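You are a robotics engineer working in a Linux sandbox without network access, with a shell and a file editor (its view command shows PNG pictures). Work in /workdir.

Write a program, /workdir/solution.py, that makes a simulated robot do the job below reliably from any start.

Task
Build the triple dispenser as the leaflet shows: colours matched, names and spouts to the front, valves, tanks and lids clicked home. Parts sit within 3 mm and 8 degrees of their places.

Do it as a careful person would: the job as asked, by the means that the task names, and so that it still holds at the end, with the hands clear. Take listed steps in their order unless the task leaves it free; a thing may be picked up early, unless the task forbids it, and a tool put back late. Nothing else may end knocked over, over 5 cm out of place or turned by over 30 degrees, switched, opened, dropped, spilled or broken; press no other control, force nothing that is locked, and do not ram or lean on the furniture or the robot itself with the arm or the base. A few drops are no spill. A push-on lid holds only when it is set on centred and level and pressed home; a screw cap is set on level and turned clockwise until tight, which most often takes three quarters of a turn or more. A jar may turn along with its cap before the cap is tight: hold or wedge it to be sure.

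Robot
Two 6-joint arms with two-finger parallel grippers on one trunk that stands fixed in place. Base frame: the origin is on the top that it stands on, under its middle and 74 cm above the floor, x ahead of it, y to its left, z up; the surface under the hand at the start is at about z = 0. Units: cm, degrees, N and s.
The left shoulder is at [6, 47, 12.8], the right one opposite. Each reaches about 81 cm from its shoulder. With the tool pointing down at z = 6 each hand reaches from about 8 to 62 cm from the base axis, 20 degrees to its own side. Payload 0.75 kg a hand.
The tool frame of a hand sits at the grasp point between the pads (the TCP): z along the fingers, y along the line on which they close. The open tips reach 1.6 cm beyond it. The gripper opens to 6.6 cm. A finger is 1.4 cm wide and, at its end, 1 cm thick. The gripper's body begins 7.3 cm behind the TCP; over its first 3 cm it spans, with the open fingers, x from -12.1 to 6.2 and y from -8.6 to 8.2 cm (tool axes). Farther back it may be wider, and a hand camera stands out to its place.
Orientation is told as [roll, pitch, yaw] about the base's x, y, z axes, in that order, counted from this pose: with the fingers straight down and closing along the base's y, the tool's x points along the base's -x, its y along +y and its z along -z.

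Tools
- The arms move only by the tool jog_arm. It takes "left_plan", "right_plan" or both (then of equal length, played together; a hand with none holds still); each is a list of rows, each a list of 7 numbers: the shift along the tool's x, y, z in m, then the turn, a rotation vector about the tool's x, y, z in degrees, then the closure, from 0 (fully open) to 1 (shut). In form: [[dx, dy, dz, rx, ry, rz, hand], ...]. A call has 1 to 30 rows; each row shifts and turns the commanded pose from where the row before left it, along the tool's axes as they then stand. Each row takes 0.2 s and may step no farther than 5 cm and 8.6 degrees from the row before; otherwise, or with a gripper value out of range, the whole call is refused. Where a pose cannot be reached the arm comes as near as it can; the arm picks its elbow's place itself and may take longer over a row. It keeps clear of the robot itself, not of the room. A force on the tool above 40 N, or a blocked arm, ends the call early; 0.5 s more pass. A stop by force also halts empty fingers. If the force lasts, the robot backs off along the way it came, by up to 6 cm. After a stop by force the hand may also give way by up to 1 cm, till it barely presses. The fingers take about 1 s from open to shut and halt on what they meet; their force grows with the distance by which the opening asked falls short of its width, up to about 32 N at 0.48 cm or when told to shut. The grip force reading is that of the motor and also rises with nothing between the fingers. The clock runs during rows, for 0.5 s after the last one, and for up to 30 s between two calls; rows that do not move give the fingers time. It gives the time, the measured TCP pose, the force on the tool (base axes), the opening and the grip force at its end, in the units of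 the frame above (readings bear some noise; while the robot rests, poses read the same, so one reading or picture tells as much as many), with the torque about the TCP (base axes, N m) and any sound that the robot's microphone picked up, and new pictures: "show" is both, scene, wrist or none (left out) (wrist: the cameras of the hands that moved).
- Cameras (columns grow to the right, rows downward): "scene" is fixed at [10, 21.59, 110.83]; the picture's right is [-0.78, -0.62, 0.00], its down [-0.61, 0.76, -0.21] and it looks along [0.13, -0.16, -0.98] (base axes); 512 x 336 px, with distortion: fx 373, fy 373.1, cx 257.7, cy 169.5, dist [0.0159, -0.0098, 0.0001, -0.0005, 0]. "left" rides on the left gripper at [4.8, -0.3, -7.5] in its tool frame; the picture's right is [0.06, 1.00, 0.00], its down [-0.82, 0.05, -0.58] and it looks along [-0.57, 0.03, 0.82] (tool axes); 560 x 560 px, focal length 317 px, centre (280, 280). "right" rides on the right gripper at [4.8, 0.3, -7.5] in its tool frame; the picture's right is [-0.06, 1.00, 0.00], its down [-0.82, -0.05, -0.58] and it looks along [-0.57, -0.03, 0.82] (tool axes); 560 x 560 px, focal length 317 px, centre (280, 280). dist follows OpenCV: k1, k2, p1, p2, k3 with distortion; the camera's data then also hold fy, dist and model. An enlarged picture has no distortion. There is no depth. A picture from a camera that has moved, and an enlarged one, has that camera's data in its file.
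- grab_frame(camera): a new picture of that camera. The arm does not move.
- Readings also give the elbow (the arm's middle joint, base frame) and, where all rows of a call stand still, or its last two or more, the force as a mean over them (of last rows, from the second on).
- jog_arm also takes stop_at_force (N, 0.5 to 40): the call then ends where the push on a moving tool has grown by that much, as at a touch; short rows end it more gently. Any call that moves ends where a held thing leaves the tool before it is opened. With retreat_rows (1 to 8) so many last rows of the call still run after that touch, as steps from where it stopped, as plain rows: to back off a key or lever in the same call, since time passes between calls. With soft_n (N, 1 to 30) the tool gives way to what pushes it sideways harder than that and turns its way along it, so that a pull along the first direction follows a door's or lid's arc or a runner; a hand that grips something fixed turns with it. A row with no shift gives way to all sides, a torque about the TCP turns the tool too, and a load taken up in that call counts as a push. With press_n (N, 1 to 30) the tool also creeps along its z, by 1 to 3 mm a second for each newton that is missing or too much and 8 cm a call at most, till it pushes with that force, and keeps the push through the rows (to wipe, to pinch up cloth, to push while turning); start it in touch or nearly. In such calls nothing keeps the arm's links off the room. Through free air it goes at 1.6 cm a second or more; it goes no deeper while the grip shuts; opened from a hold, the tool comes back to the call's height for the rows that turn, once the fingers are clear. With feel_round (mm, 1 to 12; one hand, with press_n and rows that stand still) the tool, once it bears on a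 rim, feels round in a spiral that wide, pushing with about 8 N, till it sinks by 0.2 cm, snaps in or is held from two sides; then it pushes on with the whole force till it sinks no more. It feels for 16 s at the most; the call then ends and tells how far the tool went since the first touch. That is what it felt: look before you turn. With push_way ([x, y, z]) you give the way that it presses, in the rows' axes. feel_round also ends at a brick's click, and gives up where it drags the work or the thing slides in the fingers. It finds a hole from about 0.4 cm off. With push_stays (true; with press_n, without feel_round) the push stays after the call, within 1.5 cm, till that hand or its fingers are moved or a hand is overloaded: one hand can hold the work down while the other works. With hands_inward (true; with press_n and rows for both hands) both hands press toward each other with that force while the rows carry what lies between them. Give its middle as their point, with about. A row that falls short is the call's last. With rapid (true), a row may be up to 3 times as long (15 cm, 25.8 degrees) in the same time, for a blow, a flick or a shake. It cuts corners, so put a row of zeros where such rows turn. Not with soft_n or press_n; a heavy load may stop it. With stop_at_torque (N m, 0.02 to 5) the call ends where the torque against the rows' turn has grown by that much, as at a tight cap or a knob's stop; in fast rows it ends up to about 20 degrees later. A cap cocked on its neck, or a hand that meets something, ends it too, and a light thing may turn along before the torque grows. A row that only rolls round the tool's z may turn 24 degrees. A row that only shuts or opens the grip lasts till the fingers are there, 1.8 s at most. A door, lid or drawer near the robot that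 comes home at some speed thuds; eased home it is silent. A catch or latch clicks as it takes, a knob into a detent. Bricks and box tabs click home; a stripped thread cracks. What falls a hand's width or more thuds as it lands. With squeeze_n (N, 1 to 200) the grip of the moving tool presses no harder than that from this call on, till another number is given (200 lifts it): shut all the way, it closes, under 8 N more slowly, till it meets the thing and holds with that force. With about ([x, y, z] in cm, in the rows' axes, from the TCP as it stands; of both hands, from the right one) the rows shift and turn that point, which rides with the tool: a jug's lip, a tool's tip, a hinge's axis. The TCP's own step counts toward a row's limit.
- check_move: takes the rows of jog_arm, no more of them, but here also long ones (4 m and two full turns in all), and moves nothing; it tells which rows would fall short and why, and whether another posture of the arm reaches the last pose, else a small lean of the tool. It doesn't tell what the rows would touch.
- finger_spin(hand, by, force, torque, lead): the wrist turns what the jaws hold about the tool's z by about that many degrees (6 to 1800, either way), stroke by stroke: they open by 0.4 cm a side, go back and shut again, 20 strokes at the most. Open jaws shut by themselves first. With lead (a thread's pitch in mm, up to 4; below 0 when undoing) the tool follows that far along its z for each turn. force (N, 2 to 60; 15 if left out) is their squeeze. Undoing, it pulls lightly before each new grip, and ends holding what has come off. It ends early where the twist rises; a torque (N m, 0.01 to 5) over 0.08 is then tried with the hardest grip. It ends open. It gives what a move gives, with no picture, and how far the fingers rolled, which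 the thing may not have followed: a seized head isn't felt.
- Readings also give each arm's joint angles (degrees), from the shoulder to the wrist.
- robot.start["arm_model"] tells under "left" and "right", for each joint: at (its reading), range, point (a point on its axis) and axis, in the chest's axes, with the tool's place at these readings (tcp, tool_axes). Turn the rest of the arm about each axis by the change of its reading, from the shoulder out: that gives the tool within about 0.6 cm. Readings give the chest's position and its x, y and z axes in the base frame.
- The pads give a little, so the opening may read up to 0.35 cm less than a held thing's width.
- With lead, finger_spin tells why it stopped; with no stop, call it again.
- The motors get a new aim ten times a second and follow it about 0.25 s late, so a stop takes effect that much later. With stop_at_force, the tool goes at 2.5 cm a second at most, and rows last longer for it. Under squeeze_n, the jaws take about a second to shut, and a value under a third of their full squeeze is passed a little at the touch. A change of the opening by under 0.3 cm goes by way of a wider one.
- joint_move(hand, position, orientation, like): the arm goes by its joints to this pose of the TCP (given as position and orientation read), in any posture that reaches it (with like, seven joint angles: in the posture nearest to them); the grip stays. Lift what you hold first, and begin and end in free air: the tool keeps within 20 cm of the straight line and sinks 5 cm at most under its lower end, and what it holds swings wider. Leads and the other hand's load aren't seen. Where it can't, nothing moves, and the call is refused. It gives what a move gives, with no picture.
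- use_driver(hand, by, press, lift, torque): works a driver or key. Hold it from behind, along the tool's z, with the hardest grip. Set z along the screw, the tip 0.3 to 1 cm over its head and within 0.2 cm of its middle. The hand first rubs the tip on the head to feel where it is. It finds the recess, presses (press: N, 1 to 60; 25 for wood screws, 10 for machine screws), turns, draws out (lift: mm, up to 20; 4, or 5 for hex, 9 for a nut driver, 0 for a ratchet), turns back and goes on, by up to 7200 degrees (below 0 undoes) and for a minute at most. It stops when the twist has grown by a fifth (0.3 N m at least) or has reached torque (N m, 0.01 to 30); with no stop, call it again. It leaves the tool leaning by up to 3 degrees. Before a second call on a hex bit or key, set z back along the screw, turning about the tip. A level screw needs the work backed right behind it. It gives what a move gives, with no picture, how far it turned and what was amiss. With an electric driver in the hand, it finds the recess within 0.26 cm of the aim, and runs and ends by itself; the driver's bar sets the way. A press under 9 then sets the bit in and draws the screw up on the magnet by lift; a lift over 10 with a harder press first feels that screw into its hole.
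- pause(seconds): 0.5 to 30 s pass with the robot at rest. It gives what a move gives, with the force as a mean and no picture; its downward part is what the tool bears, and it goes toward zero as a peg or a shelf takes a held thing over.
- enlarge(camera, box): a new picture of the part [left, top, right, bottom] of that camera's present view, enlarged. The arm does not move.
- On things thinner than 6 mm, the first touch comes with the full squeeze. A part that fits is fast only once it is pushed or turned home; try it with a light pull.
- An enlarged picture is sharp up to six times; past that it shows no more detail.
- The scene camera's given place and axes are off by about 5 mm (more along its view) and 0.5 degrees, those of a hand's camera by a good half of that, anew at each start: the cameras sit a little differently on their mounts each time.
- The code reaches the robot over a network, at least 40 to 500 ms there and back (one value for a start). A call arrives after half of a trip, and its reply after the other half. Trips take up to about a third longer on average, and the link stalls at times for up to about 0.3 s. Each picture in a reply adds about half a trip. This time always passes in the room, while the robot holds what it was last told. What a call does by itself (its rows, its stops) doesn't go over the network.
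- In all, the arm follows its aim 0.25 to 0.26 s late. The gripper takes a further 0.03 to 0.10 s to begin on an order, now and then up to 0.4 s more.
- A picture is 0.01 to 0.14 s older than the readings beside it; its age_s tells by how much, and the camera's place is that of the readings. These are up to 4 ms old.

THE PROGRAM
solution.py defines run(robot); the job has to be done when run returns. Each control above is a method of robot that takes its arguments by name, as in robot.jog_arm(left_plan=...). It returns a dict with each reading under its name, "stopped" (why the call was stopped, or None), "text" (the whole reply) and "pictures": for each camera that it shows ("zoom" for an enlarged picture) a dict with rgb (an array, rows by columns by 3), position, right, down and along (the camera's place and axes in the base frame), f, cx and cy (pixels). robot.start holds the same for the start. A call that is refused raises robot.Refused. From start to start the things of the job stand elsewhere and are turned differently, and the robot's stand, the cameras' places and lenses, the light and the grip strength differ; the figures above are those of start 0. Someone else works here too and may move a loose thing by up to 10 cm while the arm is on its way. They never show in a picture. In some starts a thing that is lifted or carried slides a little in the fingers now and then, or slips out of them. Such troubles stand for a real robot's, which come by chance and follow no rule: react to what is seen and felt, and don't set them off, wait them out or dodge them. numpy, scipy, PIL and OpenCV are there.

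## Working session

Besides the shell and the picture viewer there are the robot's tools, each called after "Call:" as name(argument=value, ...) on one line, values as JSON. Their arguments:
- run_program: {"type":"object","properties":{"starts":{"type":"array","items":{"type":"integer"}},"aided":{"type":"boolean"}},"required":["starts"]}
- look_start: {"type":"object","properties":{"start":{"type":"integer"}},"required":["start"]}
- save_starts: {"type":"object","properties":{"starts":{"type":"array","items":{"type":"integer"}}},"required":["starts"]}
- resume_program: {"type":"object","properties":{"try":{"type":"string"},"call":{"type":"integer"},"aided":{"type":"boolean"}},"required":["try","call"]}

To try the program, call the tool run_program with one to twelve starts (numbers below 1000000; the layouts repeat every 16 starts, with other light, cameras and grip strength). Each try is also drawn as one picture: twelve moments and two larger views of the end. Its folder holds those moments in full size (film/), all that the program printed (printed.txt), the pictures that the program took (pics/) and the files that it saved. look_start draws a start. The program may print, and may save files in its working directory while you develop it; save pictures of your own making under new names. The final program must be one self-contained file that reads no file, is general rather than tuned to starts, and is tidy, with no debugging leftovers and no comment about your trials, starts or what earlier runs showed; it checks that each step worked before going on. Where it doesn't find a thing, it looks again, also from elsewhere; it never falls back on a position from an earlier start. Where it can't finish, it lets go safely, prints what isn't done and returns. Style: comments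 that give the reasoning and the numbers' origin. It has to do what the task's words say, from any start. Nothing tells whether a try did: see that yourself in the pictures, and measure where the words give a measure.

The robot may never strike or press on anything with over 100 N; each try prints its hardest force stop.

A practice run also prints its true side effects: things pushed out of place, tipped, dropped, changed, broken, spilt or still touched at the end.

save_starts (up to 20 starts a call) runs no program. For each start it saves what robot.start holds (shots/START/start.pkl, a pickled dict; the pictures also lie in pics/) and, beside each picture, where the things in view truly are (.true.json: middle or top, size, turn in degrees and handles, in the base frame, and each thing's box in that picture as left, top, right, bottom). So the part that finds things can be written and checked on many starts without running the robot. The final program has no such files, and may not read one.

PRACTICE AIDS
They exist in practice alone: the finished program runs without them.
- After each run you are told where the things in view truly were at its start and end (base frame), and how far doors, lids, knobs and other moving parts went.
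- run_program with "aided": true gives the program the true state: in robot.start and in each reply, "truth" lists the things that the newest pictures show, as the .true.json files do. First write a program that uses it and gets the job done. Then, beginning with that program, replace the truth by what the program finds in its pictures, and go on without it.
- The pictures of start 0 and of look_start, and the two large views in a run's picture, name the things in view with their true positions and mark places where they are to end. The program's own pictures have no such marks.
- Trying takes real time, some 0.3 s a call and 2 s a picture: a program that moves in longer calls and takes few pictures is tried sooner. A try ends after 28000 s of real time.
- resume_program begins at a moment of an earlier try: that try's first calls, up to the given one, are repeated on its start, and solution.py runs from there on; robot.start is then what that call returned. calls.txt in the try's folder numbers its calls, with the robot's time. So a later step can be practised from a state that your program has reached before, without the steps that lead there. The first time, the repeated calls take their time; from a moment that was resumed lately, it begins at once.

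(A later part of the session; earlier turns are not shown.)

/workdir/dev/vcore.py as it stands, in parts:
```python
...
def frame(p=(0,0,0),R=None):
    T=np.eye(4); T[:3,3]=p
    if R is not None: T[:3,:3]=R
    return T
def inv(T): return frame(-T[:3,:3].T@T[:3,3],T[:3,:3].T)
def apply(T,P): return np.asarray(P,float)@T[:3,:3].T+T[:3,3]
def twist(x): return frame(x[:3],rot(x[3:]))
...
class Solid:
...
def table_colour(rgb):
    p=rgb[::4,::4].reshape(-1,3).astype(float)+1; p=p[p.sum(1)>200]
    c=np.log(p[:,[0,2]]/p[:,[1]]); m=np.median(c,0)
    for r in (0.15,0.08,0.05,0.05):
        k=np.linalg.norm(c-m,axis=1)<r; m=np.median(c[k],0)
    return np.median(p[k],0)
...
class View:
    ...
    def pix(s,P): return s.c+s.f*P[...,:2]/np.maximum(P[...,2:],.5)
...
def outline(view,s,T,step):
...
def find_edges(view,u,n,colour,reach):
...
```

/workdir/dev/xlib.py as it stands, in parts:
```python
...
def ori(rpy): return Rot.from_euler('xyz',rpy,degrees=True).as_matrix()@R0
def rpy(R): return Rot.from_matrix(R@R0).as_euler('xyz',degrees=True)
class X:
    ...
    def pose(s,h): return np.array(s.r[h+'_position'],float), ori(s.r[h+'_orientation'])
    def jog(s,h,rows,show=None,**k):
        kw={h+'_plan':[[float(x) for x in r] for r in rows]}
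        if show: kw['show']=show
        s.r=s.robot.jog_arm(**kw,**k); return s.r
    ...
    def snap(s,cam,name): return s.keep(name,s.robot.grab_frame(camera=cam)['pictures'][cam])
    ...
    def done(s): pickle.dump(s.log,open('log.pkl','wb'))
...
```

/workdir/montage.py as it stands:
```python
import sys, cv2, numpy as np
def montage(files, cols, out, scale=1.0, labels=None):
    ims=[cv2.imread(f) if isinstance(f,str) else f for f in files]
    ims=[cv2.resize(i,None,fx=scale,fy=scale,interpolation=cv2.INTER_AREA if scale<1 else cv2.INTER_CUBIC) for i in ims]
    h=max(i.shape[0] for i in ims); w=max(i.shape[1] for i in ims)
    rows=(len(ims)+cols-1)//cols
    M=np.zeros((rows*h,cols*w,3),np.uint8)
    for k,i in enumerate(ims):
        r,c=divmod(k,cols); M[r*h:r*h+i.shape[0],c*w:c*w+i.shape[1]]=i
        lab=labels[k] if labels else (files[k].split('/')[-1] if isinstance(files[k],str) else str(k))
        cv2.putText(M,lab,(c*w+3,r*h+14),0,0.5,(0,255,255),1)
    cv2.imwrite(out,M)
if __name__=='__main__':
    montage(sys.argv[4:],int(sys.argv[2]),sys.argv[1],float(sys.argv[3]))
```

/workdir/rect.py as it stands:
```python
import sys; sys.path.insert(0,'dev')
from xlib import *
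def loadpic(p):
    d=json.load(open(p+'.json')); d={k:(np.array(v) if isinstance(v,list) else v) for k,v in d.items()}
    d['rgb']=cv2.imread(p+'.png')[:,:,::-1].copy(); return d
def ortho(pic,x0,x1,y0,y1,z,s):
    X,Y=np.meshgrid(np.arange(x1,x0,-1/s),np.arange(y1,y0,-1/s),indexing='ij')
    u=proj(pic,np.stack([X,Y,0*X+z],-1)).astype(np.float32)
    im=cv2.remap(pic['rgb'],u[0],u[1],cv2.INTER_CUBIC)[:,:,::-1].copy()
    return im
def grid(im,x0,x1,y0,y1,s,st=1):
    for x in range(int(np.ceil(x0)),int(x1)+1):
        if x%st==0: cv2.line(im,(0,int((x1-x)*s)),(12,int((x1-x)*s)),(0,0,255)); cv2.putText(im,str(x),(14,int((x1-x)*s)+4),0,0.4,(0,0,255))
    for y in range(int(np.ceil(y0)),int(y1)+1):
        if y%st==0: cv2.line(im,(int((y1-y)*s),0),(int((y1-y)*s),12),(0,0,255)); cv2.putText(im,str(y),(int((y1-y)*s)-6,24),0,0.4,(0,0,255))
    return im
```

View /workdir/v/a.png

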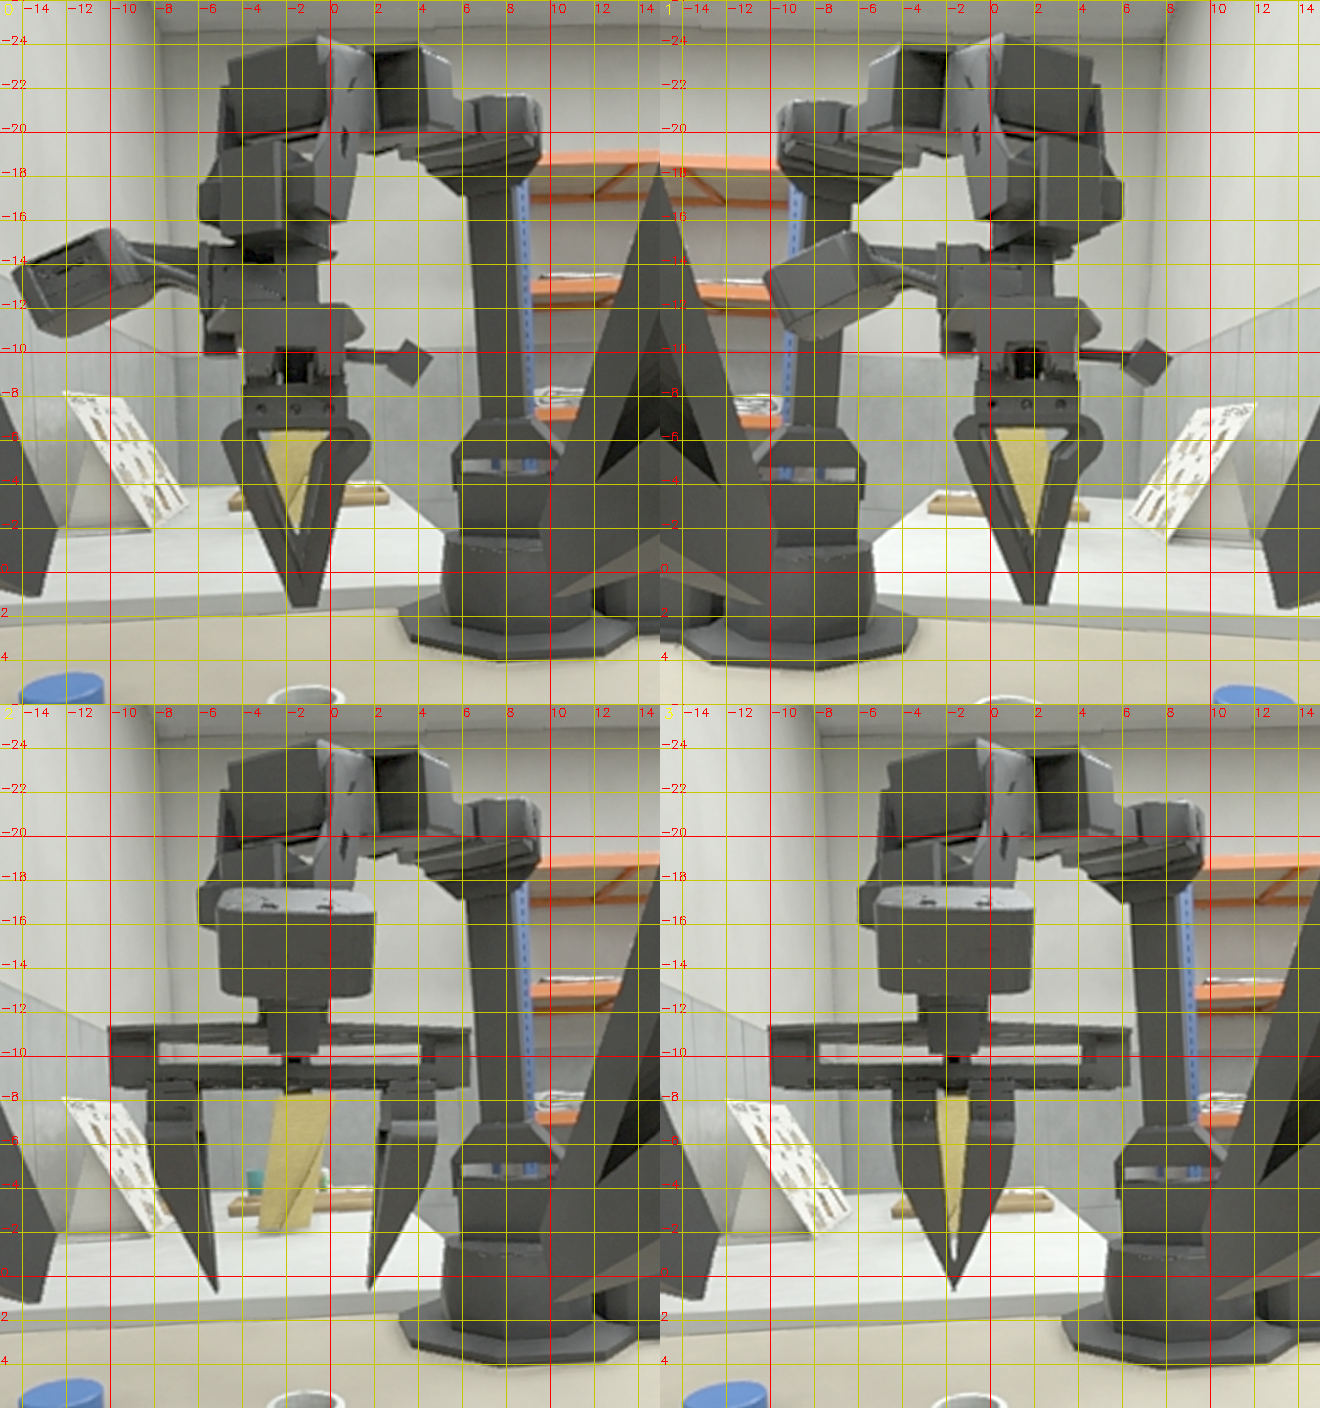

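```bash
cd /workdir; cat > cal_fing.py <<'E'
from rect import *
from vcore import *
from scipy.optimize import least_squares
from montage import montage
items=[]
for l in pickle.load(open('runs/004_start9/log.pkl','rb')):
    if l['name'] in('f0','f1','f2','f3'): items.append((l['pic'],l['read'],'right',0))
k=1
for i in range(16):
    d=pickle.load(open('shots/%d/start.pkl'%i,'rb'))
    for h in('left','right'): items.append((d['pictures'][h],d,h,k)); k+=1
names='a y0 t0 b s t1'.split(); g=np.array([.5,0,.15,1.7,.3,1.7]); Z=-1.5
def geo(g,w):
    a,y0,t0,b,s,t1=g
    V=np.array([[sx*x,y+w/2,z] for sx in(1,-1) for x,y,z in((a,y0,1.6),(a,t0,1.6),(b,s,Z),(b,t1,Z))])
    return np.array([V,V*[1,-1,1]])
views=[];M=[];W=[]
for pic,rd,h,k in items:
    v=View(pic,table_colour(pic['rgb'][:200])); views.append(v); W.append(rd[h+'_grip_width'])
    M.append(inv(v.T)@frame(rd[h+'_position'],ori(rd[h+'_orientation'])))
def collect(v,T,g,w,reach):
    out=[]
    for k,V in enumerate(geo(g,w)):
        i,j,t,u,n=outline(v,Solid(V,'black'),T,3)
        ok=(V[i,2]>0)|(V[j,2]>0)
        e,q,ci,co=find_edges(v,u[ok],n[ok],'black',reach); good=(q>.4)
        out+= [(k,ii,jj,tt[0],*ee,*nn) for ii,jj,tt,ee,nn in zip(i[ok][good],j[ok][good],t[ok][good],e[good],n[ok][good])]
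    return np.array(out)
def res(v,T,V,o):
    k,i,j=o[:,:3].astype(int).T; t=o[:,3:4]; P=V[k,i]*(1-t)+V[k,j]*t
    return ((v.pix(apply(T,P))-o[:,4:6])*o[:,6:8]).sum(1)
X=np.zeros((33,6))
for reach in (30,25,20,10,5,3,3):
    O=[collect(v,T@twist(X[it[3]]),g,w,reach) for v,T,w,it in zip(views,M,W,items)]
    def f(x):
        XX=x[6:].reshape(-1,6)
        return np.concatenate([res(v,T@twist(XX[it[3]]),geo(x[:6],w),o) for v,T,w,it,o in zip(views,M,W,items,O)]+[(XX*[3,3,3,4,4,4]).ravel()])
    r=least_squares(f,np.r_[g,X.ravel()],loss='soft_l1',f_scale=max(.5,reach/8),max_nfev=8)
    g=r.x[:6];X=r.x[6:].reshape(-1,6)
    print(dict(zip(names,g.round(3).tolist())),np.median(abs(r.fun)),len(r.fun))
print(X.mean(0),X.std(0)); print(X[[0,19,20]]); print(np.array([inv(T)[:3,3] for T in M])[4:].round(1).tolist())
ims=[]
for it,v,T,w,o in list(zip(items,views,M,W,O))[:12:2]:
    im=cv2.resize(it[0]['rgb'][150:350,:,::-1],None,fx=1.7,fy=1.7)
    for V in geo(g,w):
        p=(v.pix(apply(T@twist(X[it[3]]),V))-[0,150]+.5)*1.7-.5; cv2.polylines(im,[(cv2.convexHull(p.astype(np.float32))*16).astype(np.int32)],True,(0,0,255),1,cv2.LINE_AA,4)
    ims.append(im)
montage(ims,2,'v/a.png')
E
time python3 cal_fing.py
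```

```text
{'a': 0.552, 'y0': 0.042, 't0': 0.517, 'b': 1.142, 's': 0.129, 't1': 1.614} 0.6292780488940788 6179
{'a': 0.497, 'y0': 0.071, 't0': 0.407, 'b': 1.267, 's': 0.207, 't1': 1.297} 0.15688819236741525 5678
{'a': 0.504, 'y0': 0.076, 't0': 0.309, 'b': 1.265, 's': 0.207, 't1': 1.199} 0.12247041437356282 5215
{'a': 0.508, 'y0': 0.075, 't0': 0.285, 'b': 1.253, 's': 0.205, 't1': 1.231} 0.09581953415218433 5054
{'a': 0.509, 'y0': 0.078, 't0': 0.276, 'b': 1.251, 's': 0.205, 't1': 1.237} 0.07995148498166654 5042
{'a': 0.509, 'y0': 0.08, 't0': 0.274, 'b': 1.252, 's': 0.207, 't1': 1.236} 0.07601741902361768 5019
{'a': 0.509, 'y0': 0.08, 't0': 0.272, 'b': 1.252, 's': 0.207, 't1': 1.235} 0.07501074963867059 5021
[ 0.16  0.03  0.37 -0.05  0.08  0.06] [0.23 0.17 0.34 0.26 0.24 0.47]
[[ 0.52 -0.15 -0.14  0.32 -0.2  -0.05]
 [ 0.42  0.26 -0.14 -0.28  0.56 -0.01]
 [ 0.55 -0.19 -0.17  0.17  0.22 -0.05]]
[[4.8, -0.2, -7.5], [4.8, 0.3, -7.4], [4.8, -0.2, -7.5], [4.7, 0.2, -7.5], [4.8, -0.3, -7.5], [4.7, 0.3, -7.4], [4.8, -0.2, -7.5], [4.8, 0.2, -7.4], [4.7, -0.3, -7.5], [4.8, 0.3, -7.5], [4.7, -0.4, -7.5], [4.7, 0.3, -7.4], [4.8, -0.3, -7.5], [4.8, 0.3, -7.5], [4.8, -0.3, -7.5], [4.7, 0.3, -7.4], [4.7, -0.2, -7.5], [4.8, 0.3, -7.4], [4.7, -0.3, -7.5], [4.8, 0.3, -7.4], [4.8, -0.2, -7.5], [4.7, 0.2, -7.4], [4.8, -0.2, -7.5], [4.8, 0.2, -7.4], [4.8, -0.2, -7.5], [4.8, 0.2, -7.4], [4.7, -0.3, -7.5], [4.8, 0.3, -7.4], [4.8, -0.2, -7.5], [4.7, 0.2, -7.4], [4.7, -0.3, -7.5], [4.8, 0.3, -7.4]]
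real	1m34.776s
user	1m41.987s
sys	0m3.826s
```

View /workdir/v/a.png

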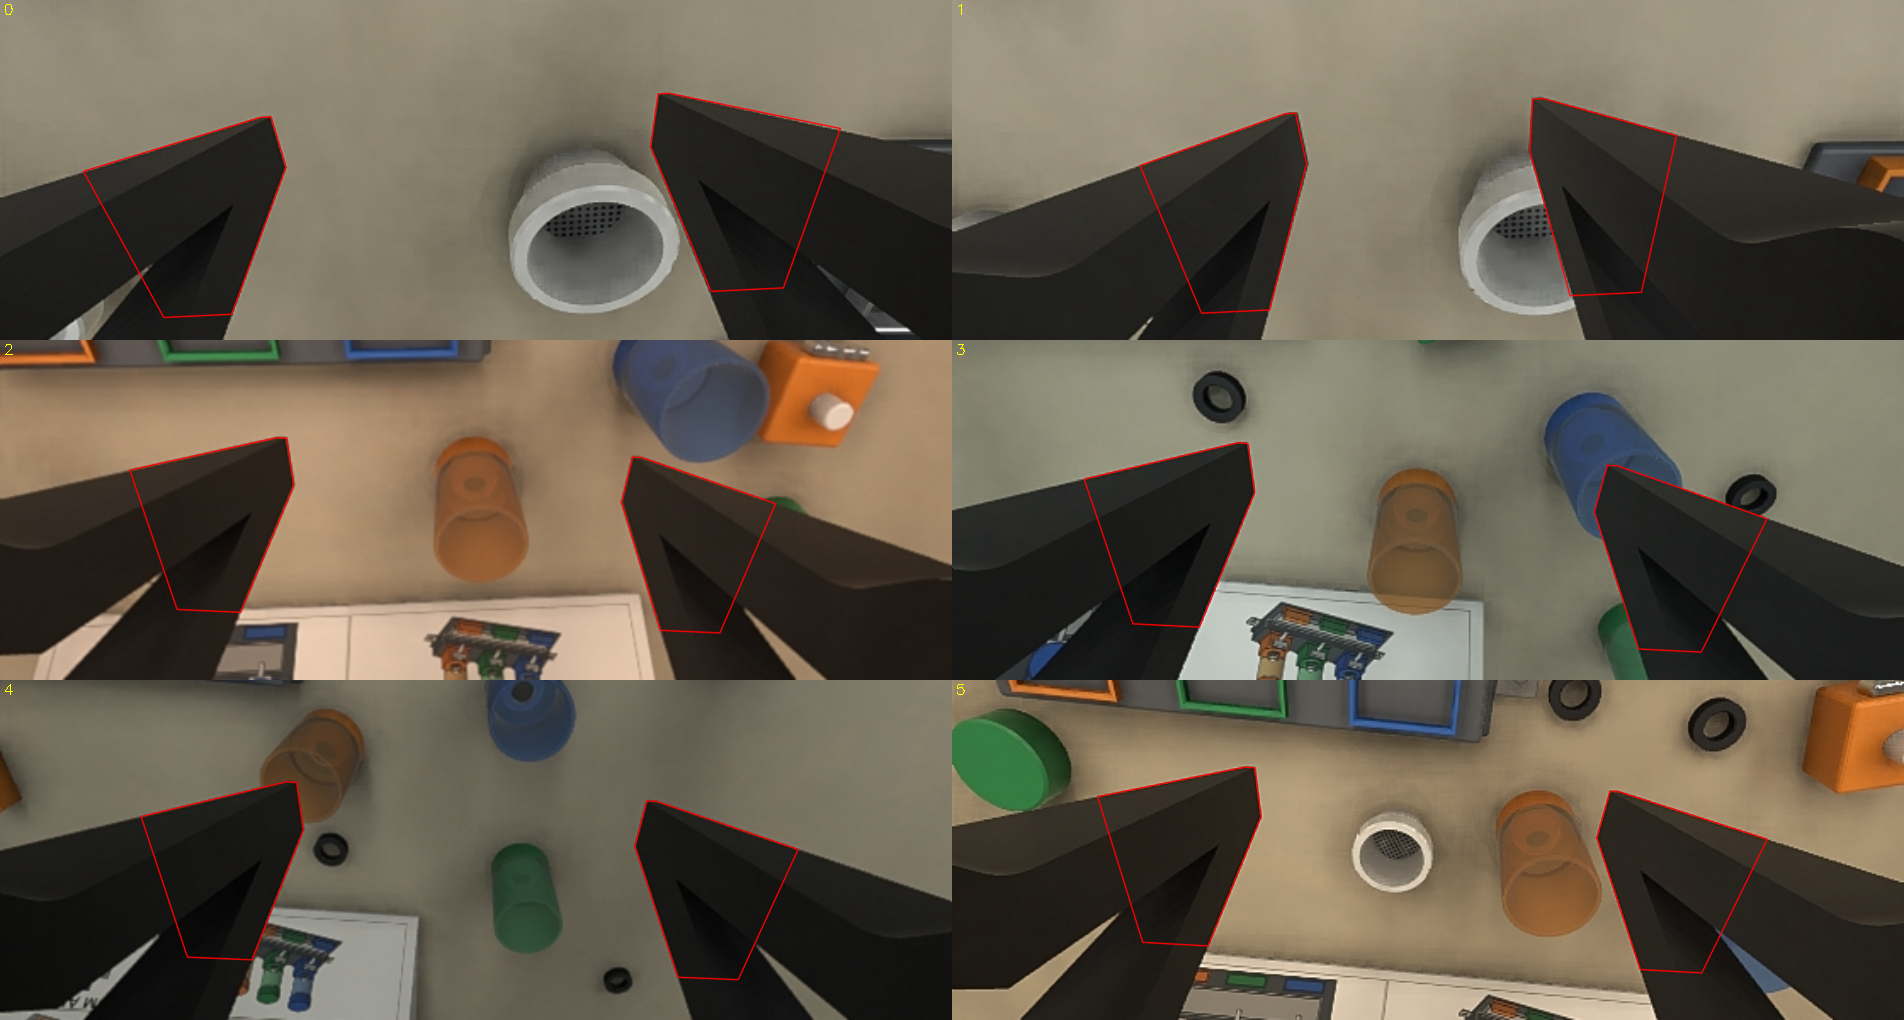

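```bash
cd /workdir; cat > t.py <<'E'
exec(open('cal_fing.py').read().split('X=np.zeros')[0])
g=np.array([0.509,0.08,0.272,1.252,0.207,1.235]); X0=np.array([ 0.52,-0.15,-0.14,0.32,-0.2,-0.05])
for l in pickle.load(open('runs/004_start9/log.pkl','rb')):
    if l['name'] in('f0','f1','f2','f3','f4','f5'):
        v=View(l['pic'],table_colour(l['pic']['rgb'][:200])); rd=l['read']; w=rd['right_grip_width']
        T=inv(v.T)@frame(rd['right_position'],ori(rd['right_orientation']))@twist(X0); ww=w
        for reach in (8,4,3):
            o=collect(v,T,g,ww,reach)
            r=least_squares(lambda x:res(v,T@twist([x[1],x[2],0,0,0,0]),geo(g,x[0]),o),[ww,0,0],loss='soft_l1',f_scale=.5); ww=r.x[0]
        print(w,r.x.round(3),np.median(abs(r.fun)))
E
python3 t.py
```

```text
6.62 [ 6.62 -0.02 -0.01] 0.18759269790604038
5.28 [ 5.31 -0.01  0.01] 0.1224894012875788
4.01 [3.99 0.   0.01] 0.19899990470639667
2.58 [ 2.56  0.01 -0.02] 0.4597954687344533
1.31 [ 1.25  0.01 -0.01] 0.7444414502348845
0.03 [-0.13  0.01 -0.02] 0.6426780221757262
```

```bash
cd /workdir; cat > dev/kin.py <<'E'
def Ry(a): c,s=np.cos(np.radians(a)),np.sin(np.radians(a)); return np.array([[c,0,s],[0,1,0],[-s,0,c]])
def Rz(a): c,s=np.cos(np.radians(a)),np.sin(np.radians(a)); return np.array([[c,-s,0],[s,c,0],[0,0,1]])
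UP=np.array([6.,0,30]); FORE=30.; HAND=19.97
def fk(q,side):
    A=Rz(q[0]); B=A@Ry(q[1]); C=B@Ry(q[2]); R=C@Rz(q[3])@Ry(q[4])@Rz(q[5])
    T=np.eye(4); T[:3,:3]=R; T[:3,3]=np.array([6,-47*side,12.8])+B@UP+C[:,2]*FORE+R[:,2]*HAND
    return T
def ik(T,side):
    w=T[:3,3]-HAND*T[:3,2]-np.array([6,-47*side,12.8]); az=np.degrees(np.arctan2(w[1],w[0])); r=np.hypot(w[0],w[1]); d=np.hypot(r,w[2]); L=np.linalg.norm(UP)
    if d>L+FORE: return None
    a=np.degrees(np.arctan2(r,w[2])-np.arccos((L*L+d*d-FORE**2)/(2*L*d))); e=np.degrees(np.arccos((d*d-L*L-FORE**2)/(2*L*FORE))); o=np.degrees(np.arctan2(UP[0],UP[2]))
    M=(Rz(az)@Ry(a+e)).T@T[:3,:3]
    return np.array([az,a-o,e+o,np.degrees(np.arctan2(M[1,2],M[0,2])),np.degrees(np.arccos(M[2,2])),np.degrees(np.arctan2(M[2,1],-M[2,0]))])
def jac(q,side):
    T=fk(q,side); J=[]
    for j in range(6):
        d=np.zeros(6); d[j]=.01; U=fk(q+d,side)
        J.append(np.r_[U[:3,3]-T[:3,3],np.degrees(Rot.from_matrix(U[:3,:3]@T[:3,:3].T).as_rotvec())]/.01)
    return np.array(J).T
E
cat > dev/e3.py <<'E'
def run(robot):
    x=X(robot); h='left'; side=-1
    p,R=x.pose(h); C=np.eye(4); C[:3,:3]=ori([0,0,0]); C[:3,3]=p
    data=[]
    def send(T,still=0,tag=''):
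        nonlocal C
        rows=x.rows(h,T[:3,3],T[:3,:3],frm=(C[:3,3],C[:3,:3]))+[[0]*7]*still
        x.jog(h,rows); C=T
        data.append(dict(tag=tag,C=C,read={k:v for k,v in x.r.items() if k not in('pictures','text')}))
    for k,(p,o) in enumerate([([27,15,10],[0,0,0]),([29,2,10],[0,0,20]),([28,28,12],[0,0,-70])]):
        T=np.eye(4); T[:3,:3]=ori(o); T[:3,3]=p
        send(T,2); q0=ik(T,side)
        seq=list(range(0,8))+list(range(8,-8,-1))+list(range(-8,1))
        for i,s in enumerate(seq):
            send(fk(q0+s*.2*np.array([.7,1,-1,1,1,1]),side),3,'ramp%d'%k)
            if k==0 and i%2==0: x.snap(h,'r%02d'%i)
    pickle.dump(data,open('data.pkl','wb'))
    x.done()
E
cat dev/xlib.py dev/kin.py dev/e3.py > solution.py; python3 -c "
exec(open('solution.py').read())
for i in range(16):
  d=pickle.load(open('shots/%d/start.pkl'%i,'rb'))
  for h,s in (('left',-1),('right',1)):
    q=np.array(d['arm_model'][h]['at'])[[0,1,3,4,5,6]]*[s,1,1,s,1,s]; T=fk(q,s)
    if i%4==0: print(T[:3,3]-d[h+'_position'],T[:3,3]-d['arm_model'][h]['tcp'],rpy(T[:3,:3])-d[h+'_orientation'],ik(T,s)-q, d['arm_model'][h]['range'])
"
```

```text
[ 0.01 -0.02 -0.03] [ 0.02 -0.03 12.79] [-0.02  0.02 -0.03] [ 0. -0.  0. -0.  0.  0.] [[-175.0, 175.0], [-104.0, 70.0], [0.0, 0.0], [2.0, 178.0], [-175.0, 175.0], [-105.0, 126.0], [-175.0, 175.0]]
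[-0.01  0.03 -0.03] [ 0.01  0.04 12.77] [-0.03 -0.    0.09] [ 0. -0.  0. -0. -0. -0.] [[-175.0, 175.0], [-104.0, 70.0], [0.0, 0.0], [2.0, 178.0], [-175.0, 175.0], [-105.0, 126.0], [-175.0, 175.0]]
[ 0.03 -0.03  0.01] [ 0.03 -0.02 12.8 ] [ 0.02  0.07 -0.08] [ 0. -0.  0. -0.  0. -0.] [[-175.0, 175.0], [-104.0, 70.0], [0.0, 0.0], [2.0, 178.0], [-175.0, 175.0], [-105.0, 126.0], [-175.0, 175.0]]
[ 0.01  0.03 -0.02] [ 0.01  0.03 12.77] [-0.04  0.06  0.03] [ 0. -0.  0. -0.  0.  0.] [[-175.0, 175.0], [-104.0, 70.0], [0.0, 0.0], [2.0, 178.0], [-175.0, 175.0], [-105.0, 126.0], [-175.0, 175.0]]
[ 0.05 -0.02  0.01] [ 0.04 -0.01 12.81] [ 0.    0.05 -0.05] [-0.  0. -0.  0.  0. -0.] [[-175.0, 175.0], [-104.0, 70.0], [0.0, 0.0], [2.0, 178.0], [-175.0, 175.0], [-105.0, 126.0], [-175.0, 175.0]]
[ 0.02  0.01 -0.01] [ 0.04 -0.   12.8 ] [-0.05  0.09  0.08] [-0.  0. -0.  0.  0. -0.] [[-175.0, 175.0], [-104.0, 70.0], [0.0, 0.0], [2.0, 178.0], [-175.0, 175.0], [-105.0, 126.0], [-175.0, 175.0]]
[ 0.06 -0.01  0.  ] [ 0.04 -0.01 12.79] [-0.04  0.03  0.  ] [-0. -0.  0. -0.  0. -0.] [[-175.0, 175.0], [-104.0, 70.0], [0.0, 0.0], [2.0, 178.0], [-175.0, 175.0], [-105.0, 126.0], [-175.0, 175.0]]
[ 0.01  0.03 -0.04] [ 0.01  0.03 12.77] [0.03 0.1  0.04] [ 0.  0.  0. -0. -0.  0.] [[-175.0, 175.0], [-104.0, 70.0], [0.0, 0.0], [2.0, 178.0], [-175.0, 175.0], [-105.0, 126.0], [-175.0, 175.0]]
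```

Call:
run_program(starts=[9,25], aided=true)

```text
start 9: the program ran to its end; ended at 166 s after 119 calls; force stops 0; side effects: none; picture: runs/005_start9/film.png
truly, at the start (base frame, cm): name plate middle [12.8, -19.1, 1.2], turned 150.0 degrees; rubber seal middle [25.1, 43.2, 0.5], turned -89.0 degrees; strainer middle [23.0, -6.3, 1.5], turned 94.0 degrees; name plate middle [14.9, 11.2, 1.2], turned 158.0 degrees; rubber seal middle [37.8, 20.8, 0.5], turned -171.0 degrees; strainer middle [25.0, -24.3, 1.5], turned 62.0 degrees; name plate middle [51.0, -26.4, 1.2], turned 9.0 degrees; rubber seal middle [53.1, 44.7, 0.5], turned -74.0 degrees; strainer middle [42.0, 10.0, 1.5], turned -102.0 degrees; dosing valve middle [28.5, 54.3, 2.6], turned 157.0 degrees; dispenser tank middle [52.1, 38.6, 4.0], turned -4.0 degrees; tank lid middle [41.5, -30.6, 1.2], turned -176.0 degrees; dosing valve middle [17.6, 36.0, 2.6], turned -80.0 degrees; dispenser tank middle [40.4, 49.9, 4.0], turned -109.0 degrees; tank lid middle [41.0, -4.8, 1.2], turned -107.0 degrees; dosing valve middle [28.2, 36.2, 2.6], turned -57.0 degrees
truly, at the end (base frame, cm): name plate middle [12.8, -19.1, 1.2], turned 150.0 degrees; rubber seal middle [25.1, 43.2, 0.5], turned -89.0 degrees; strainer middle [23.0, -6.3, 1.5], turned 94.0 degrees; name plate middle [14.9, 11.2, 1.2], turned 158.0 degrees; rubber seal middle [37.8, 20.8, 0.5], turned -171.0 degrees; strainer middle [25.0, -24.3, 1.5], turned 62.0 degrees; name plate middle [51.0, -26.4, 1.2], turned 9.0 degrees; rubber seal middle [53.1, 44.7, 0.5], turned -74.0 degrees; strainer middle [42.0, 10.0, 1.5], turned -102.0 degrees; dosing valve middle [28.5, 54.3, 2.6], turned 157.0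 degrees; dispenser tank middle [52.1, 38.6, 4.0], turned -4.0 degrees; tank lid middle [41.5, -30.6, 1.2], turned -176.0 degrees; dosing valve middle [17.6, 36.0, 2.6], turned -80.0 degrees; dispenser tank middle [40.4, 49.9, 4.0], turned -109.0 degrees; tank lid middle [41.0, -4.8, 1.2], turned -107.0 degrees; dosing valve middle [28.2, 36.2, 2.6], turned -57.0 degrees

start 25: the program ran to its end; ended at 145 s after 119 calls; force stops 0; side effects: none; picture: runs/005_start25/film.png
truly, at the start (base frame, cm): name plate middle [12.8, -19.1, 1.2], turned 150.0 degrees; rubber seal middle [25.1, 43.2, 0.5], turned -89.0 degrees; strainer middle [23.0, -6.3, 1.5], turned 94.0 degrees; name plate middle [14.9, 11.2, 1.2], turned 158.0 degrees; rubber seal middle [37.8, 20.8, 0.5], turned -171.0 degrees; strainer middle [25.0, -24.3, 1.5], turned 62.0 degrees; name plate middle [51.0, -26.4, 1.2], turned 9.0 degrees; rubber seal middle [53.1, 44.7, 0.5], turned -74.0 degrees; strainer middle [42.0, 10.0, 1.5], turned -102.0 degrees; dosing valve middle [28.5, 54.3, 2.6], turned 157.0 degrees; dispenser tank middle [52.1, 38.6, 4.0], turned -4.0 degrees; tank lid middle [41.5, -30.6, 1.2], turned -176.0 degrees; dosing valve middle [17.6, 36.0, 2.6], turned -80.0 degrees; dispenser tank middle [40.4, 49.9, 4.0], turned -109.0 degrees; tank lid middle [41.0, -4.8, 1.2], turned -107.0 degrees; dosing valve middle [28.2, 36.2, 2.6], turned -57.0 degrees
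truly, at the end (base frame, cm): name plate middle [12.8, -19.1, 1.2], turned 150.0 degrees; rubber seal middle [25.1, 43.2, 0.5], turned -89.0 degrees; strainer middle [23.0, -6.3, 1.5], turned 94.0 degrees; name plate middle [14.9, 11.2, 1.2], turned 158.0 degrees; rubber seal middle [37.8, 20.8, 0.5], turned -171.0 degrees; strainer middle [25.0, -24.3, 1.5], turned 62.0 degrees; name plate middle [51.0, -26.4, 1.2], turned 9.0 degrees; rubber seal middle [53.1, 44.7, 0.5], turned -74.0 degrees; strainer middle [42.0, 10.0, 1.5], turned -102.0 degrees; dispenser tank middle [52.1, 38.6, 4.0], turned -4.0 degrees; tank lid middle [41.5, -30.6, 1.2], turned -176.0 degrees; dosing valve middle [17.6, 36.0, 2.6], turned -80.0 degrees; dispenser tank middle [40.4, 49.9, 4.0], turned -109.0 degrees; tank lid middle [41.0, -4.8, 1.2], turned -107.0 degrees; dosing valve middle [28.2, 36.2, 2.6], turned -57.0 degrees; dispenser tank middle [43.9, 35.7, 4.0], turned -111.0 degrees
```

```bash
cd /workdir; cat > t.py <<'E'
import sys
exec(open('dev/xlib.py').read()+open('dev/kin.py').read())
for run,ks in (('005_start9',(0,1)),('005_start25',(0,))):
  D=pickle.load(open('runs/%s/data.pkl'%run,'rb'))
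  for k in ks:
    print(run,k); q0=None
    for d in D:
        if d['tag']!='ramp%d'%k: continue
        r=d['read']; T=np.eye(4); T[:3,3]=r['left_position']; T[:3,:3]=ori(r['left_orientation'])
        q=ik(T,-1); qc=ik(d['C'],-1); q0=qc if q0 is None else q0
        J=jac(q,-1); J[:3]*=.01*180/np.pi
        tau=J.T@np.r_[r['left_mean force'],r['left_wrist_torque']]
        print('%5.1f'%(qc-q0)[1],'q-qc',q-qc,'tau',tau)
E
python3 t.py
```

```text
005_start9 0
  0.0 q-qc [ 0.37 -0.76  0.75  0.27  0.56  0.36] tau [ 0.04  0.44  1.94 -0.01  1.19  0.01]
  0.2 q-qc [ 0.2  -0.59  0.64  0.13  0.39  0.11] tau [0.1  0.43 1.98 0.02 1.06 0.01]
  0.4 q-qc [ 0.01 -0.43  0.58  0.14  0.21 -0.11] tau [-0.08  0.53  2.1  -0.1   1.05 -0.  ]
  0.6 q-qc [-0.09 -0.27  0.32  0.24  0.51 -0.19] tau [ 0.03  0.48  2.   -0.06  1.04 -0.02]
  0.8 q-qc [-0.01 -0.42  0.47  0.05  0.31  0.03] tau [-0.1   0.12  1.36 -0.11  0.89 -0.02]
  1.0 q-qc [-0.17 -0.16  0.21  0.21  0.6  -0.23] tau [-0.08  0.56  2.1  -0.09  1.04 -0.  ]
  1.2 q-qc [-0.09 -0.28  0.23  0.18  0.51  0.04] tau [-0.06  0.21  1.44 -0.1   0.81 -0.02]
  1.4 q-qc [-0.   -0.46  0.39 -0.08  0.25 -0.01] tau [-0.03  0.17  1.46 -0.05  0.83 -0.  ]
  1.6 q-qc [-0.07 -0.32  0.5   0.01  0.35 -0.14] tau [-0.1   0.4   2.06 -0.13  1.12  0.01]
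  1.4 q-qc [ 0.03 -0.11  0.24  0.29  0.54 -0.11] tau [-0.05  0.11  1.23 -0.03  0.76  0.02]
  1.2 q-qc [ 0.1   0.13 -0.01  0.43  0.68  0.13] tau [-0.04 -0.1  -0.08  0.05  0.1   0.04]
  1.0 q-qc [-0.13  0.34 -0.25  0.61  0.91 -0.03] tau [ 0.13 -0.1  -0.    0.1   0.16  0.02]
  0.8 q-qc [ 0.05  0.52 -0.33  0.15  0.83  0.26] tau [-0.01 -0.34 -0.84  0.03 -0.31  0.01]
  0.6 q-qc [ 0.19  0.71 -0.47  0.35  0.99  0.36] tau [ 0.04 -0.11 -0.55  0.07 -0.3   0.02]
  0.4 q-qc [ 0.18  0.94 -0.43  0.42  0.75  0.06] tau [ 0.04 -0.44 -1.63  0.1  -0.78  0.01]
  0.2 q-qc [ 0.19  1.06 -0.41  0.46  0.79  0.18] tau [ 0.1  -0.21 -1.4   0.06 -0.76 -0.02]
  0.0 q-qc [ 0.15  1.24 -0.22  0.29  0.48 -0.06] tau [ 0.07 -0.31 -2.03  0.14 -1.14  0.04]
 -0.2 q-qc [ 0.12  1.4  -0.36  0.48  0.66 -0.02] tau [ 0.09 -0.2  -1.72  0.11 -0.99  0.03]
 -0.4 q-qc [ 0.18  1.57 -0.54  0.29  0.87  0.15] tau [ 0.08 -0.01 -1.42  0.09 -0.85  0.01]
 -0.6 q-qc [ 0.05  1.71 -0.47  0.43  0.77  0.21] tau [ 0.21 -0.16 -2.02  0.08 -1.24  0.  ]
 -0.8 q-qc [ 0.16  1.65 -0.38  0.2   0.71  0.34] tau [ 0.23 -0.06 -1.76  0.06 -1.14 -0.03]
 -1.0 q-qc [ 0.1   1.76 -0.47  0.33  0.8  -0.03] tau [ 0.23 -0.16 -2.11  0.09 -1.25 -0.  ]
 -1.2 q-qc [ 0.03  1.65 -0.36  0.48  0.56 -0.02] tau [ 0.08 -0.08 -2.05  0.11 -1.27  0.05]
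 -1.4 q-qc [ 0.03  1.74 -0.45  0.62  0.67  0.16] tau [ 0.18 -0.11 -2.11  0.13 -1.31  0.04]
 -1.6 q-qc [ 0.15  1.59 -0.26  0.25  0.57  0.27] tau [-0.04  0.03 -1.78  0.03 -1.17  0.05]
 -1.4 q-qc [-0.07  1.34 -0.02  0.35  0.43 -0.13] tau [ 0.    0.53 -0.06 -0.05 -0.4  -0.01]
 -1.2 q-qc [-0.08  1.13  0.12  0.16  0.31 -0.3 ] tau [-0.09  0.61  0.15 -0.09 -0.3  -0.04]
 -1.0 q-qc [-0.1   0.91  0.27  0.05  0.13  0.07] tau [ 0.    0.46  0.14 -0.06 -0.22 -0.02]
 -0.8 q-qc [-0.25  0.65  0.4   0.29  0.51 -0.21] tau [-0.07  0.78  1.32 -0.06  0.38 -0.02]
 -0.6 q-qc [-0.1   0.47  0.46  0.04  0.35 -0.3 ] tau [-0.13  0.61  0.91 -0.07  0.37 -0.  ]
 -0.4 q-qc [-0.19  0.28  0.35  0.24  0.46 -0.2 ] tau [-0.16  0.68  1.78 -0.14  0.74 -0.02]
 -0.2 q-qc [-0.17  0.04  0.53  0.07  0.17 -0.26] tau [-0.15  0.31  1.09 -0.11  0.57 -0.02]
  0.0 q-qc [-0.09 -0.14  0.15 -0.06  0.62  0.13] tau [ 0.05  0.43  1.92  0.01  0.97 -0.02]
005_start9 1
  0.0 q-qc [ 0.08 -0.03  0.62  0.32  0.28  0.12] tau [0.18 0.92 2.48 0.03 1.55 0.01]
  0.2 q-qc [-0.03 -0.14  0.83  0.12 -0.03 -0.04] tau [-0.16  0.89  2.45 -0.12  1.55 -0.01]
  0.4 q-qc [-0.11 -0.07  0.51  0.15  0.31 -0.33] tau [-0.08  1.11  2.71 -0.08  1.67 -0.01]
  0.6 q-qc [-0.15 -0.14  0.52  0.09  0.34  0.05] tau [ 0.12  1.18  2.74  0.03  1.69 -0.01]
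  0.8 q-qc [-0.21 -0.07  0.55  0.14  0.3  -0.11] tau [-0.01  1.02  2.6  -0.05  1.62 -0.  ]
  1.0 q-qc [-0.15  0.05  0.29  0.08  0.53 -0.24] tau [-0.23  0.81  2.24 -0.15  1.42 -0.01]
  1.2 q-qc [-0.08 -0.2   0.6  -0.12  0.17 -0.22] tau [-0.08  0.67  2.05 -0.08  1.34  0.01]
  1.4 q-qc [-0.04  0.07  0.29 -0.04  0.46  0.01] tau [-0.07  0.9   2.56 -0.09  1.69 -0.04]
  1.6 q-qc [-0.15 -0.06  0.42  0.38  0.27 -0.18] tau [ 0.06  0.6   1.93 -0.07  1.31 -0.02]
  1.4 q-qc [-0.02  0.22  0.09  0.18  0.58  0.09] tau [0.   0.78 2.05 0.04 1.3  0.01]
  1.2 q-qc [ 0.05  0.44 -0.16  0.38  0.81  0.22] tau [0.11 0.47 1.42 0.11 0.98 0.05]
  1.0 q-qc [-0.03  0.59 -0.19  0.3   0.54 -0.26] tau [ 0.06 -0.4  -0.28  0.06 -0.1  -0.  ]
  0.8 q-qc [-0.01  0.79 -0.44  0.41  0.91  0.04] tau [-0.04  0.08  0.3   0.03  0.15  0.02]
  0.6 q-qc [-0.1   0.97 -0.36  0.68  0.64 -0.  ] tau [ 0.09 -0.67 -1.42  0.09 -0.86  0.01]
  0.4 q-qc [ 0.06  1.21 -0.61  0.37  0.81  0.31] tau [ 0.02 -0.76 -1.57  0.04 -0.92  0.  ]
  0.2 q-qc [ 0.09  1.43 -0.07  0.45  0.26  0.  ] tau [ 0.07 -0.66 -2.03  0.1  -1.32  0.04]
  0.0 q-qc [-0.02  1.64 -0.34  0.64  0.53 -0.04] tau [ 0.23  0.07 -1.03  0.16 -0.92  0.05]
 -0.2 q-qc [-0.    1.75 -0.35  0.74  0.66  0.16] tau [ 0.05  0.06 -0.81  0.12 -0.71  0.03]
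 -0.4 q-qc [ 0.02  1.91 -0.06  0.62  0.34  0.3 ] tau [ 0.14 -0.48 -2.2   0.07 -1.55  0.01]
 -0.6 q-qc [ 0.12  2.07 -0.18  0.49  0.43  0.02] tau [ 0.11 -0.59 -2.3   0.08 -1.61  0.01]
 -0.8 q-qc [ 0.16  2.22 -0.35  0.39  0.69  0.19] tau [-0.06 -0.16 -1.79  0.07 -1.43  0.04]
 -1.0 q-qc [0.09 2.23 0.09 0.15 0.28 0.27] tau [ 0.11 -0.29 -2.16  0.03 -1.76  0.06]
 -1.2 q-qc [-0.03  2.19  0.14  0.4   0.05  0.19] tau [ 0.18 -0.1  -1.96  0.07 -1.51 -0.02]
 -1.4 q-qc [ 0.01  2.3  -0.    0.6   0.29  0.3 ] tau [ 0.02  0.14 -1.61  0.05 -1.45  0.02]
 -1.6 q-qc [ 0.11  2.4  -0.14  0.37  0.36  0.15] tau [ 0.14 -0.03 -1.97  0.07 -1.57  0.02]
 -1.4 q-qc [-0.06  2.16  0.06  0.27  0.2  -0.1 ] tau [-0.01  0.6  -0.43 -0.05 -0.74  0.02]
 -1.2 q-qc [-0.13  1.93  0.21  0.2   0.36 -0.26] tau [-0.1   0.91  0.45 -0.08 -0.15 -0.02]
 -1.0 q-qc [-0.12  1.64  0.43 -0.01  0.13 -0.41] tau [-0.12  0.92  0.59 -0.07  0.   -0.03]
 -0.8 q-qc [-0.07  1.5   0.42  0.03  0.27 -0.07] tau [-0.28  1.03  0.9  -0.15  0.15 -0.01]
 -0.6 q-qc [-0.13  1.21  0.67 -0.07  0.09 -0.22] tau [ 0.01  1.1   1.33 -0.04  0.49 -0.02]
 -0.4 q-qc [-0.11  1.05  0.16  0.06  0.65  0.07] tau [-0.1   0.88  1.53 -0.08  0.81 -0.01]
 -0.2 q-qc [-0.13  0.81  0.32  0.17  0.48 -0.07] tau [-0.13  0.72  1.17 -0.08  0.6  -0.03]
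  0.0 q-qc [-0.12  0.6   0.53 -0.04  0.18 -0.21] tau [-0.12  0.6   1.17 -0.12  0.72 -0.04]
005_start25 0
  0.0 q-qc [ 0.18 -0.26  0.47  0.42  0.74  0.23] tau [0.03 0.52 2.03 0.04 1.2  0.01]
  0.2 q-qc [ 0.03 -0.35  0.57  0.22  0.52  0.01] tau [-0.15  0.28  1.75 -0.03  1.13  0.03]
  0.4 q-qc [-0.08 -0.31  0.7   0.23  0.27 -0.24] tau [-0.11  0.47  1.98 -0.11  1.06 -0.01]
  0.6 q-qc [-0.17 -0.33  0.75  0.24  0.14 -0.47] tau [-0.02  0.58  2.15 -0.1   1.07 -0.03]
  0.8 q-qc [-0.19 -0.44  0.86  0.2  -0.03 -0.21] tau [-0.05  0.56  2.21 -0.09  1.16 -0.02]
  1.0 q-qc [-0.29 -0.26  0.6   0.3   0.26 -0.38] tau [ 0.01  0.49  2.07 -0.11  1.05 -0.03]
  1.2 q-qc [-0.27 -0.32  0.69  0.16  0.11 -0.65] tau [-0.17  0.45  1.95 -0.16  1.02 -0.01]
  1.4 q-qc [-0.29 -0.32  0.64  0.34  0.44 -0.36] tau [-0.05  0.37  1.92 -0.1   1.01 -0.02]
  1.6 q-qc [-0.19 -0.42  0.74  0.15  0.23 -0.33] tau [ 0.06  0.4   1.96 -0.08  1.09 -0.02]
  1.4 q-qc [-0.05 -0.15  0.5   0.35  0.42 -0.12] tau [-0.04  0.33  1.87 -0.07  1.04 -0.01]
  1.2 q-qc [-0.01  0.09  0.23  0.55  0.64 -0.02] tau [ 0.01  0.08  0.57 -0.02  0.44  0.  ]
  1.0 q-qc [-0.09  0.31  0.05  0.37  0.67 -0.1 ] tau [ 0.04 -0.1  -0.05  0.02  0.13  0.03]
  0.8 q-qc [-0.21  0.49 -0.09  0.65  0.79 -0.19] tau [ 0.15 -0.29 -0.73  0.08 -0.21  0.01]
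  0.6 q-qc [-0.02  0.63 -0.04  0.28  0.55 -0.03] tau [ 0.12 -0.63 -1.53  0.1  -0.64  0.02]
  0.4 q-qc [ 0.05  0.91 -0.1   0.45  0.31  0.01] tau [ 0.05 -0.41 -1.42  0.11 -0.69  0.05]
  0.2 q-qc [-0.2   1.1  -0.31  0.7   0.62 -0.1 ] tau [-0.02 -0.2  -1.25  0.05 -0.74  0.04]
  0.0 q-qc [-0.21  1.25 -0.42  0.88  0.78 -0.45] tau [ 0.16 -0.19 -1.44  0.17 -0.82  0.05]
 -0.2 q-qc [-0.16  1.42 -0.43  0.39  0.77 -0.16] tau [-0.05 -0.25 -1.81 -0.03 -1.03 -0.03]
 -0.4 q-qc [ 0.05  1.54 -0.38  0.32  0.6   0.1 ] tau [ 0.03 -0.14 -1.77  0.07 -1.    0.01]
 -0.6 q-qc [ 0.04  1.72 -0.4   0.33  0.75 -0.07] tau [ 0.08  0.01 -1.75  0.11 -1.14  0.03]
 -0.8 q-qc [-0.08  1.91 -0.58  0.58  1.02 -0.14] tau [ 0.13 -0.04 -1.91  0.1  -1.18  0.02]
 -1.0 q-qc [ 0.12  1.79 -0.39  0.3   0.82  0.1 ] tau [ 0.02 -0.01 -2.    0.   -1.27 -0.01]
 -1.2 q-qc [-0.08  1.71 -0.3   0.54  0.52  0.05] tau [ 0.14 -0.06 -2.03  0.07 -1.26  0.02]
 -1.4 q-qc [-0.03  1.83 -0.39  0.58  0.65 -0.18] tau [ 0.08 -0.1  -2.06  0.11 -1.28  0.06]
 -1.6 q-qc [-0.07  1.68 -0.14  0.46  0.46 -0.13] tau [ 0.14  0.07 -1.86  0.1  -1.24 -0.02]
 -1.4 q-qc [-0.22  1.45  0.08  0.26  0.27 -0.33] tau [-0.03  0.25 -1.12  0.01 -0.87  0.01]
 -1.2 q-qc [-0.35  1.23  0.28  0.36  0.16 -0.55] tau [ 0.1   0.38 -0.58  0.01 -0.67  0.  ]
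 -1.0 q-qc [-0.33  0.95  0.49  0.49  0.32 -0.52] tau [-0.06  0.71  0.36 -0.   -0.22  0.01]
 -0.8 q-qc [-0.26  0.77  0.55  0.2   0.29 -0.58] tau [-0.08  0.76  0.75 -0.02  0.04  0.01]
 -0.6 q-qc [-0.35  0.56  0.7   0.34  0.08 -0.46] tau [-0.09  0.6   0.77 -0.11  0.18 -0.03]
 -0.4 q-qc [-0.3   0.33  0.66  0.16  0.38 -0.58] tau [-0.17  0.68  1.65 -0.15  0.66 -0.04]
 -0.2 q-qc [-0.31  0.15  0.68  0.4   0.2  -0.42] tau [-0.15  0.57  1.71 -0.1   0.83  0.  ]
  0.0 q-qc [-0.35 -0.04  0.8   0.29  0.01 -0.56] tau [-0.03  0.38  1.38 -0.03  0.68 -0.02]
```

```bash
cd /workdir; cat > dev/e4.py <<'E'
def run(robot):
    x=X(robot); SIDE={'left':-1,'right':1}
    def P(p,o):
        T=np.eye(4); T[:3,:3]=ori(o); T[:3,3]=p; return T
    def jrows(h,T):
        p,R=x.pose(h); A=np.eye(4); A[:3,:3]=R; A[:3,3]=p; s=SIDE[h]
        q0=ik(A,s); q1=ik(T,s)
        if q1 is None or q1[2]<22 or q1[4]>122: return None
        for n in range(1,200):
            Ts=[fk(q0+(q1-q0)*i/n,s) for i in range(n+1)]; rows=[]
            for a,b in zip(Ts,Ts[1:]):
                D=np.linalg.inv(a)@b; rows.append([*(D[:3,3]/100),*np.degrees(Rot.from_matrix(D[:3,:3]).as_rotvec()),0])
            r=np.array(rows)
            if np.linalg.norm(r[:,:3],axis=1).max()<.045 and np.linalg.norm(r[:,3:6],axis=1).max()<8: return rows
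    def visit(h,p,o,name=None):
        rows=jrows(h,P(p,o))
        if rows is None: print('skip',h,p,o); return
        rows+=[[0]*7]
        while rows: x.jog(h,rows[:30]); rows=rows[30:]
        if name:
            pic=robot.grab_frame(camera=h)['pictures'][h]
            x.log.append(dict(name=name,hand=h,pic=pic,read={k:v for k,v in x.r.items() if k not in('pictures','text')}))
    visit('right',[30,-35,28],[0,0,0])
    for k,(p,o) in enumerate([([44,40,27],[0,-8,0]),([31,40,30],[0,0,0]),([18,36,30],[0,0,0]),([18,12,28],[0,0,0]),([30,12,26],[0,0,0]),([40,16,24],[0,-12,0])]): visit('left',p,o,'sL%d'%k)
    for k,(p,o) in enumerate([([30,10,14],[0,0,0]),([33,0,14],[0,-18,-60]),([33,22,14],[0,0,-90]),([42,30,16],[0,0,-110]),([20,32,16],[0,-15,-70]),([40,14,14],[0,0,-180]),([40,40,22],[0,-25,-100]),([22,14,12],[0,-20,0]),([32,2,16],[0,0,80])]): visit('left',p,o,'cL%d'%k)
    visit('left',[30,35,28],[0,0,0])
    for k,(p,o) in enumerate([([44,-32,27],[0,-8,0]),([31,-32,30],[0,0,0]),([18,-30,30],[0,0,0]),([20,-8,26],[0,0,0]),([36,-10,24],[0,-10,0])]): visit('right',p,o,'sR%d'%k)
    for k,(p,o) in enumerate([([30,-2,14],[0,0,45]),([33,5,14],[0,-20,65]),([42,-18,14],[0,0,110]),([20,-20,14],[0,-15,70]),([40,-6,14],[0,0,160])]): visit('right',p,o,'cR%d'%k)
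    x.done()
E
cat dev/xlib.py dev/kin.py dev/e4.py > solution.py
```

```text
(no output)
```

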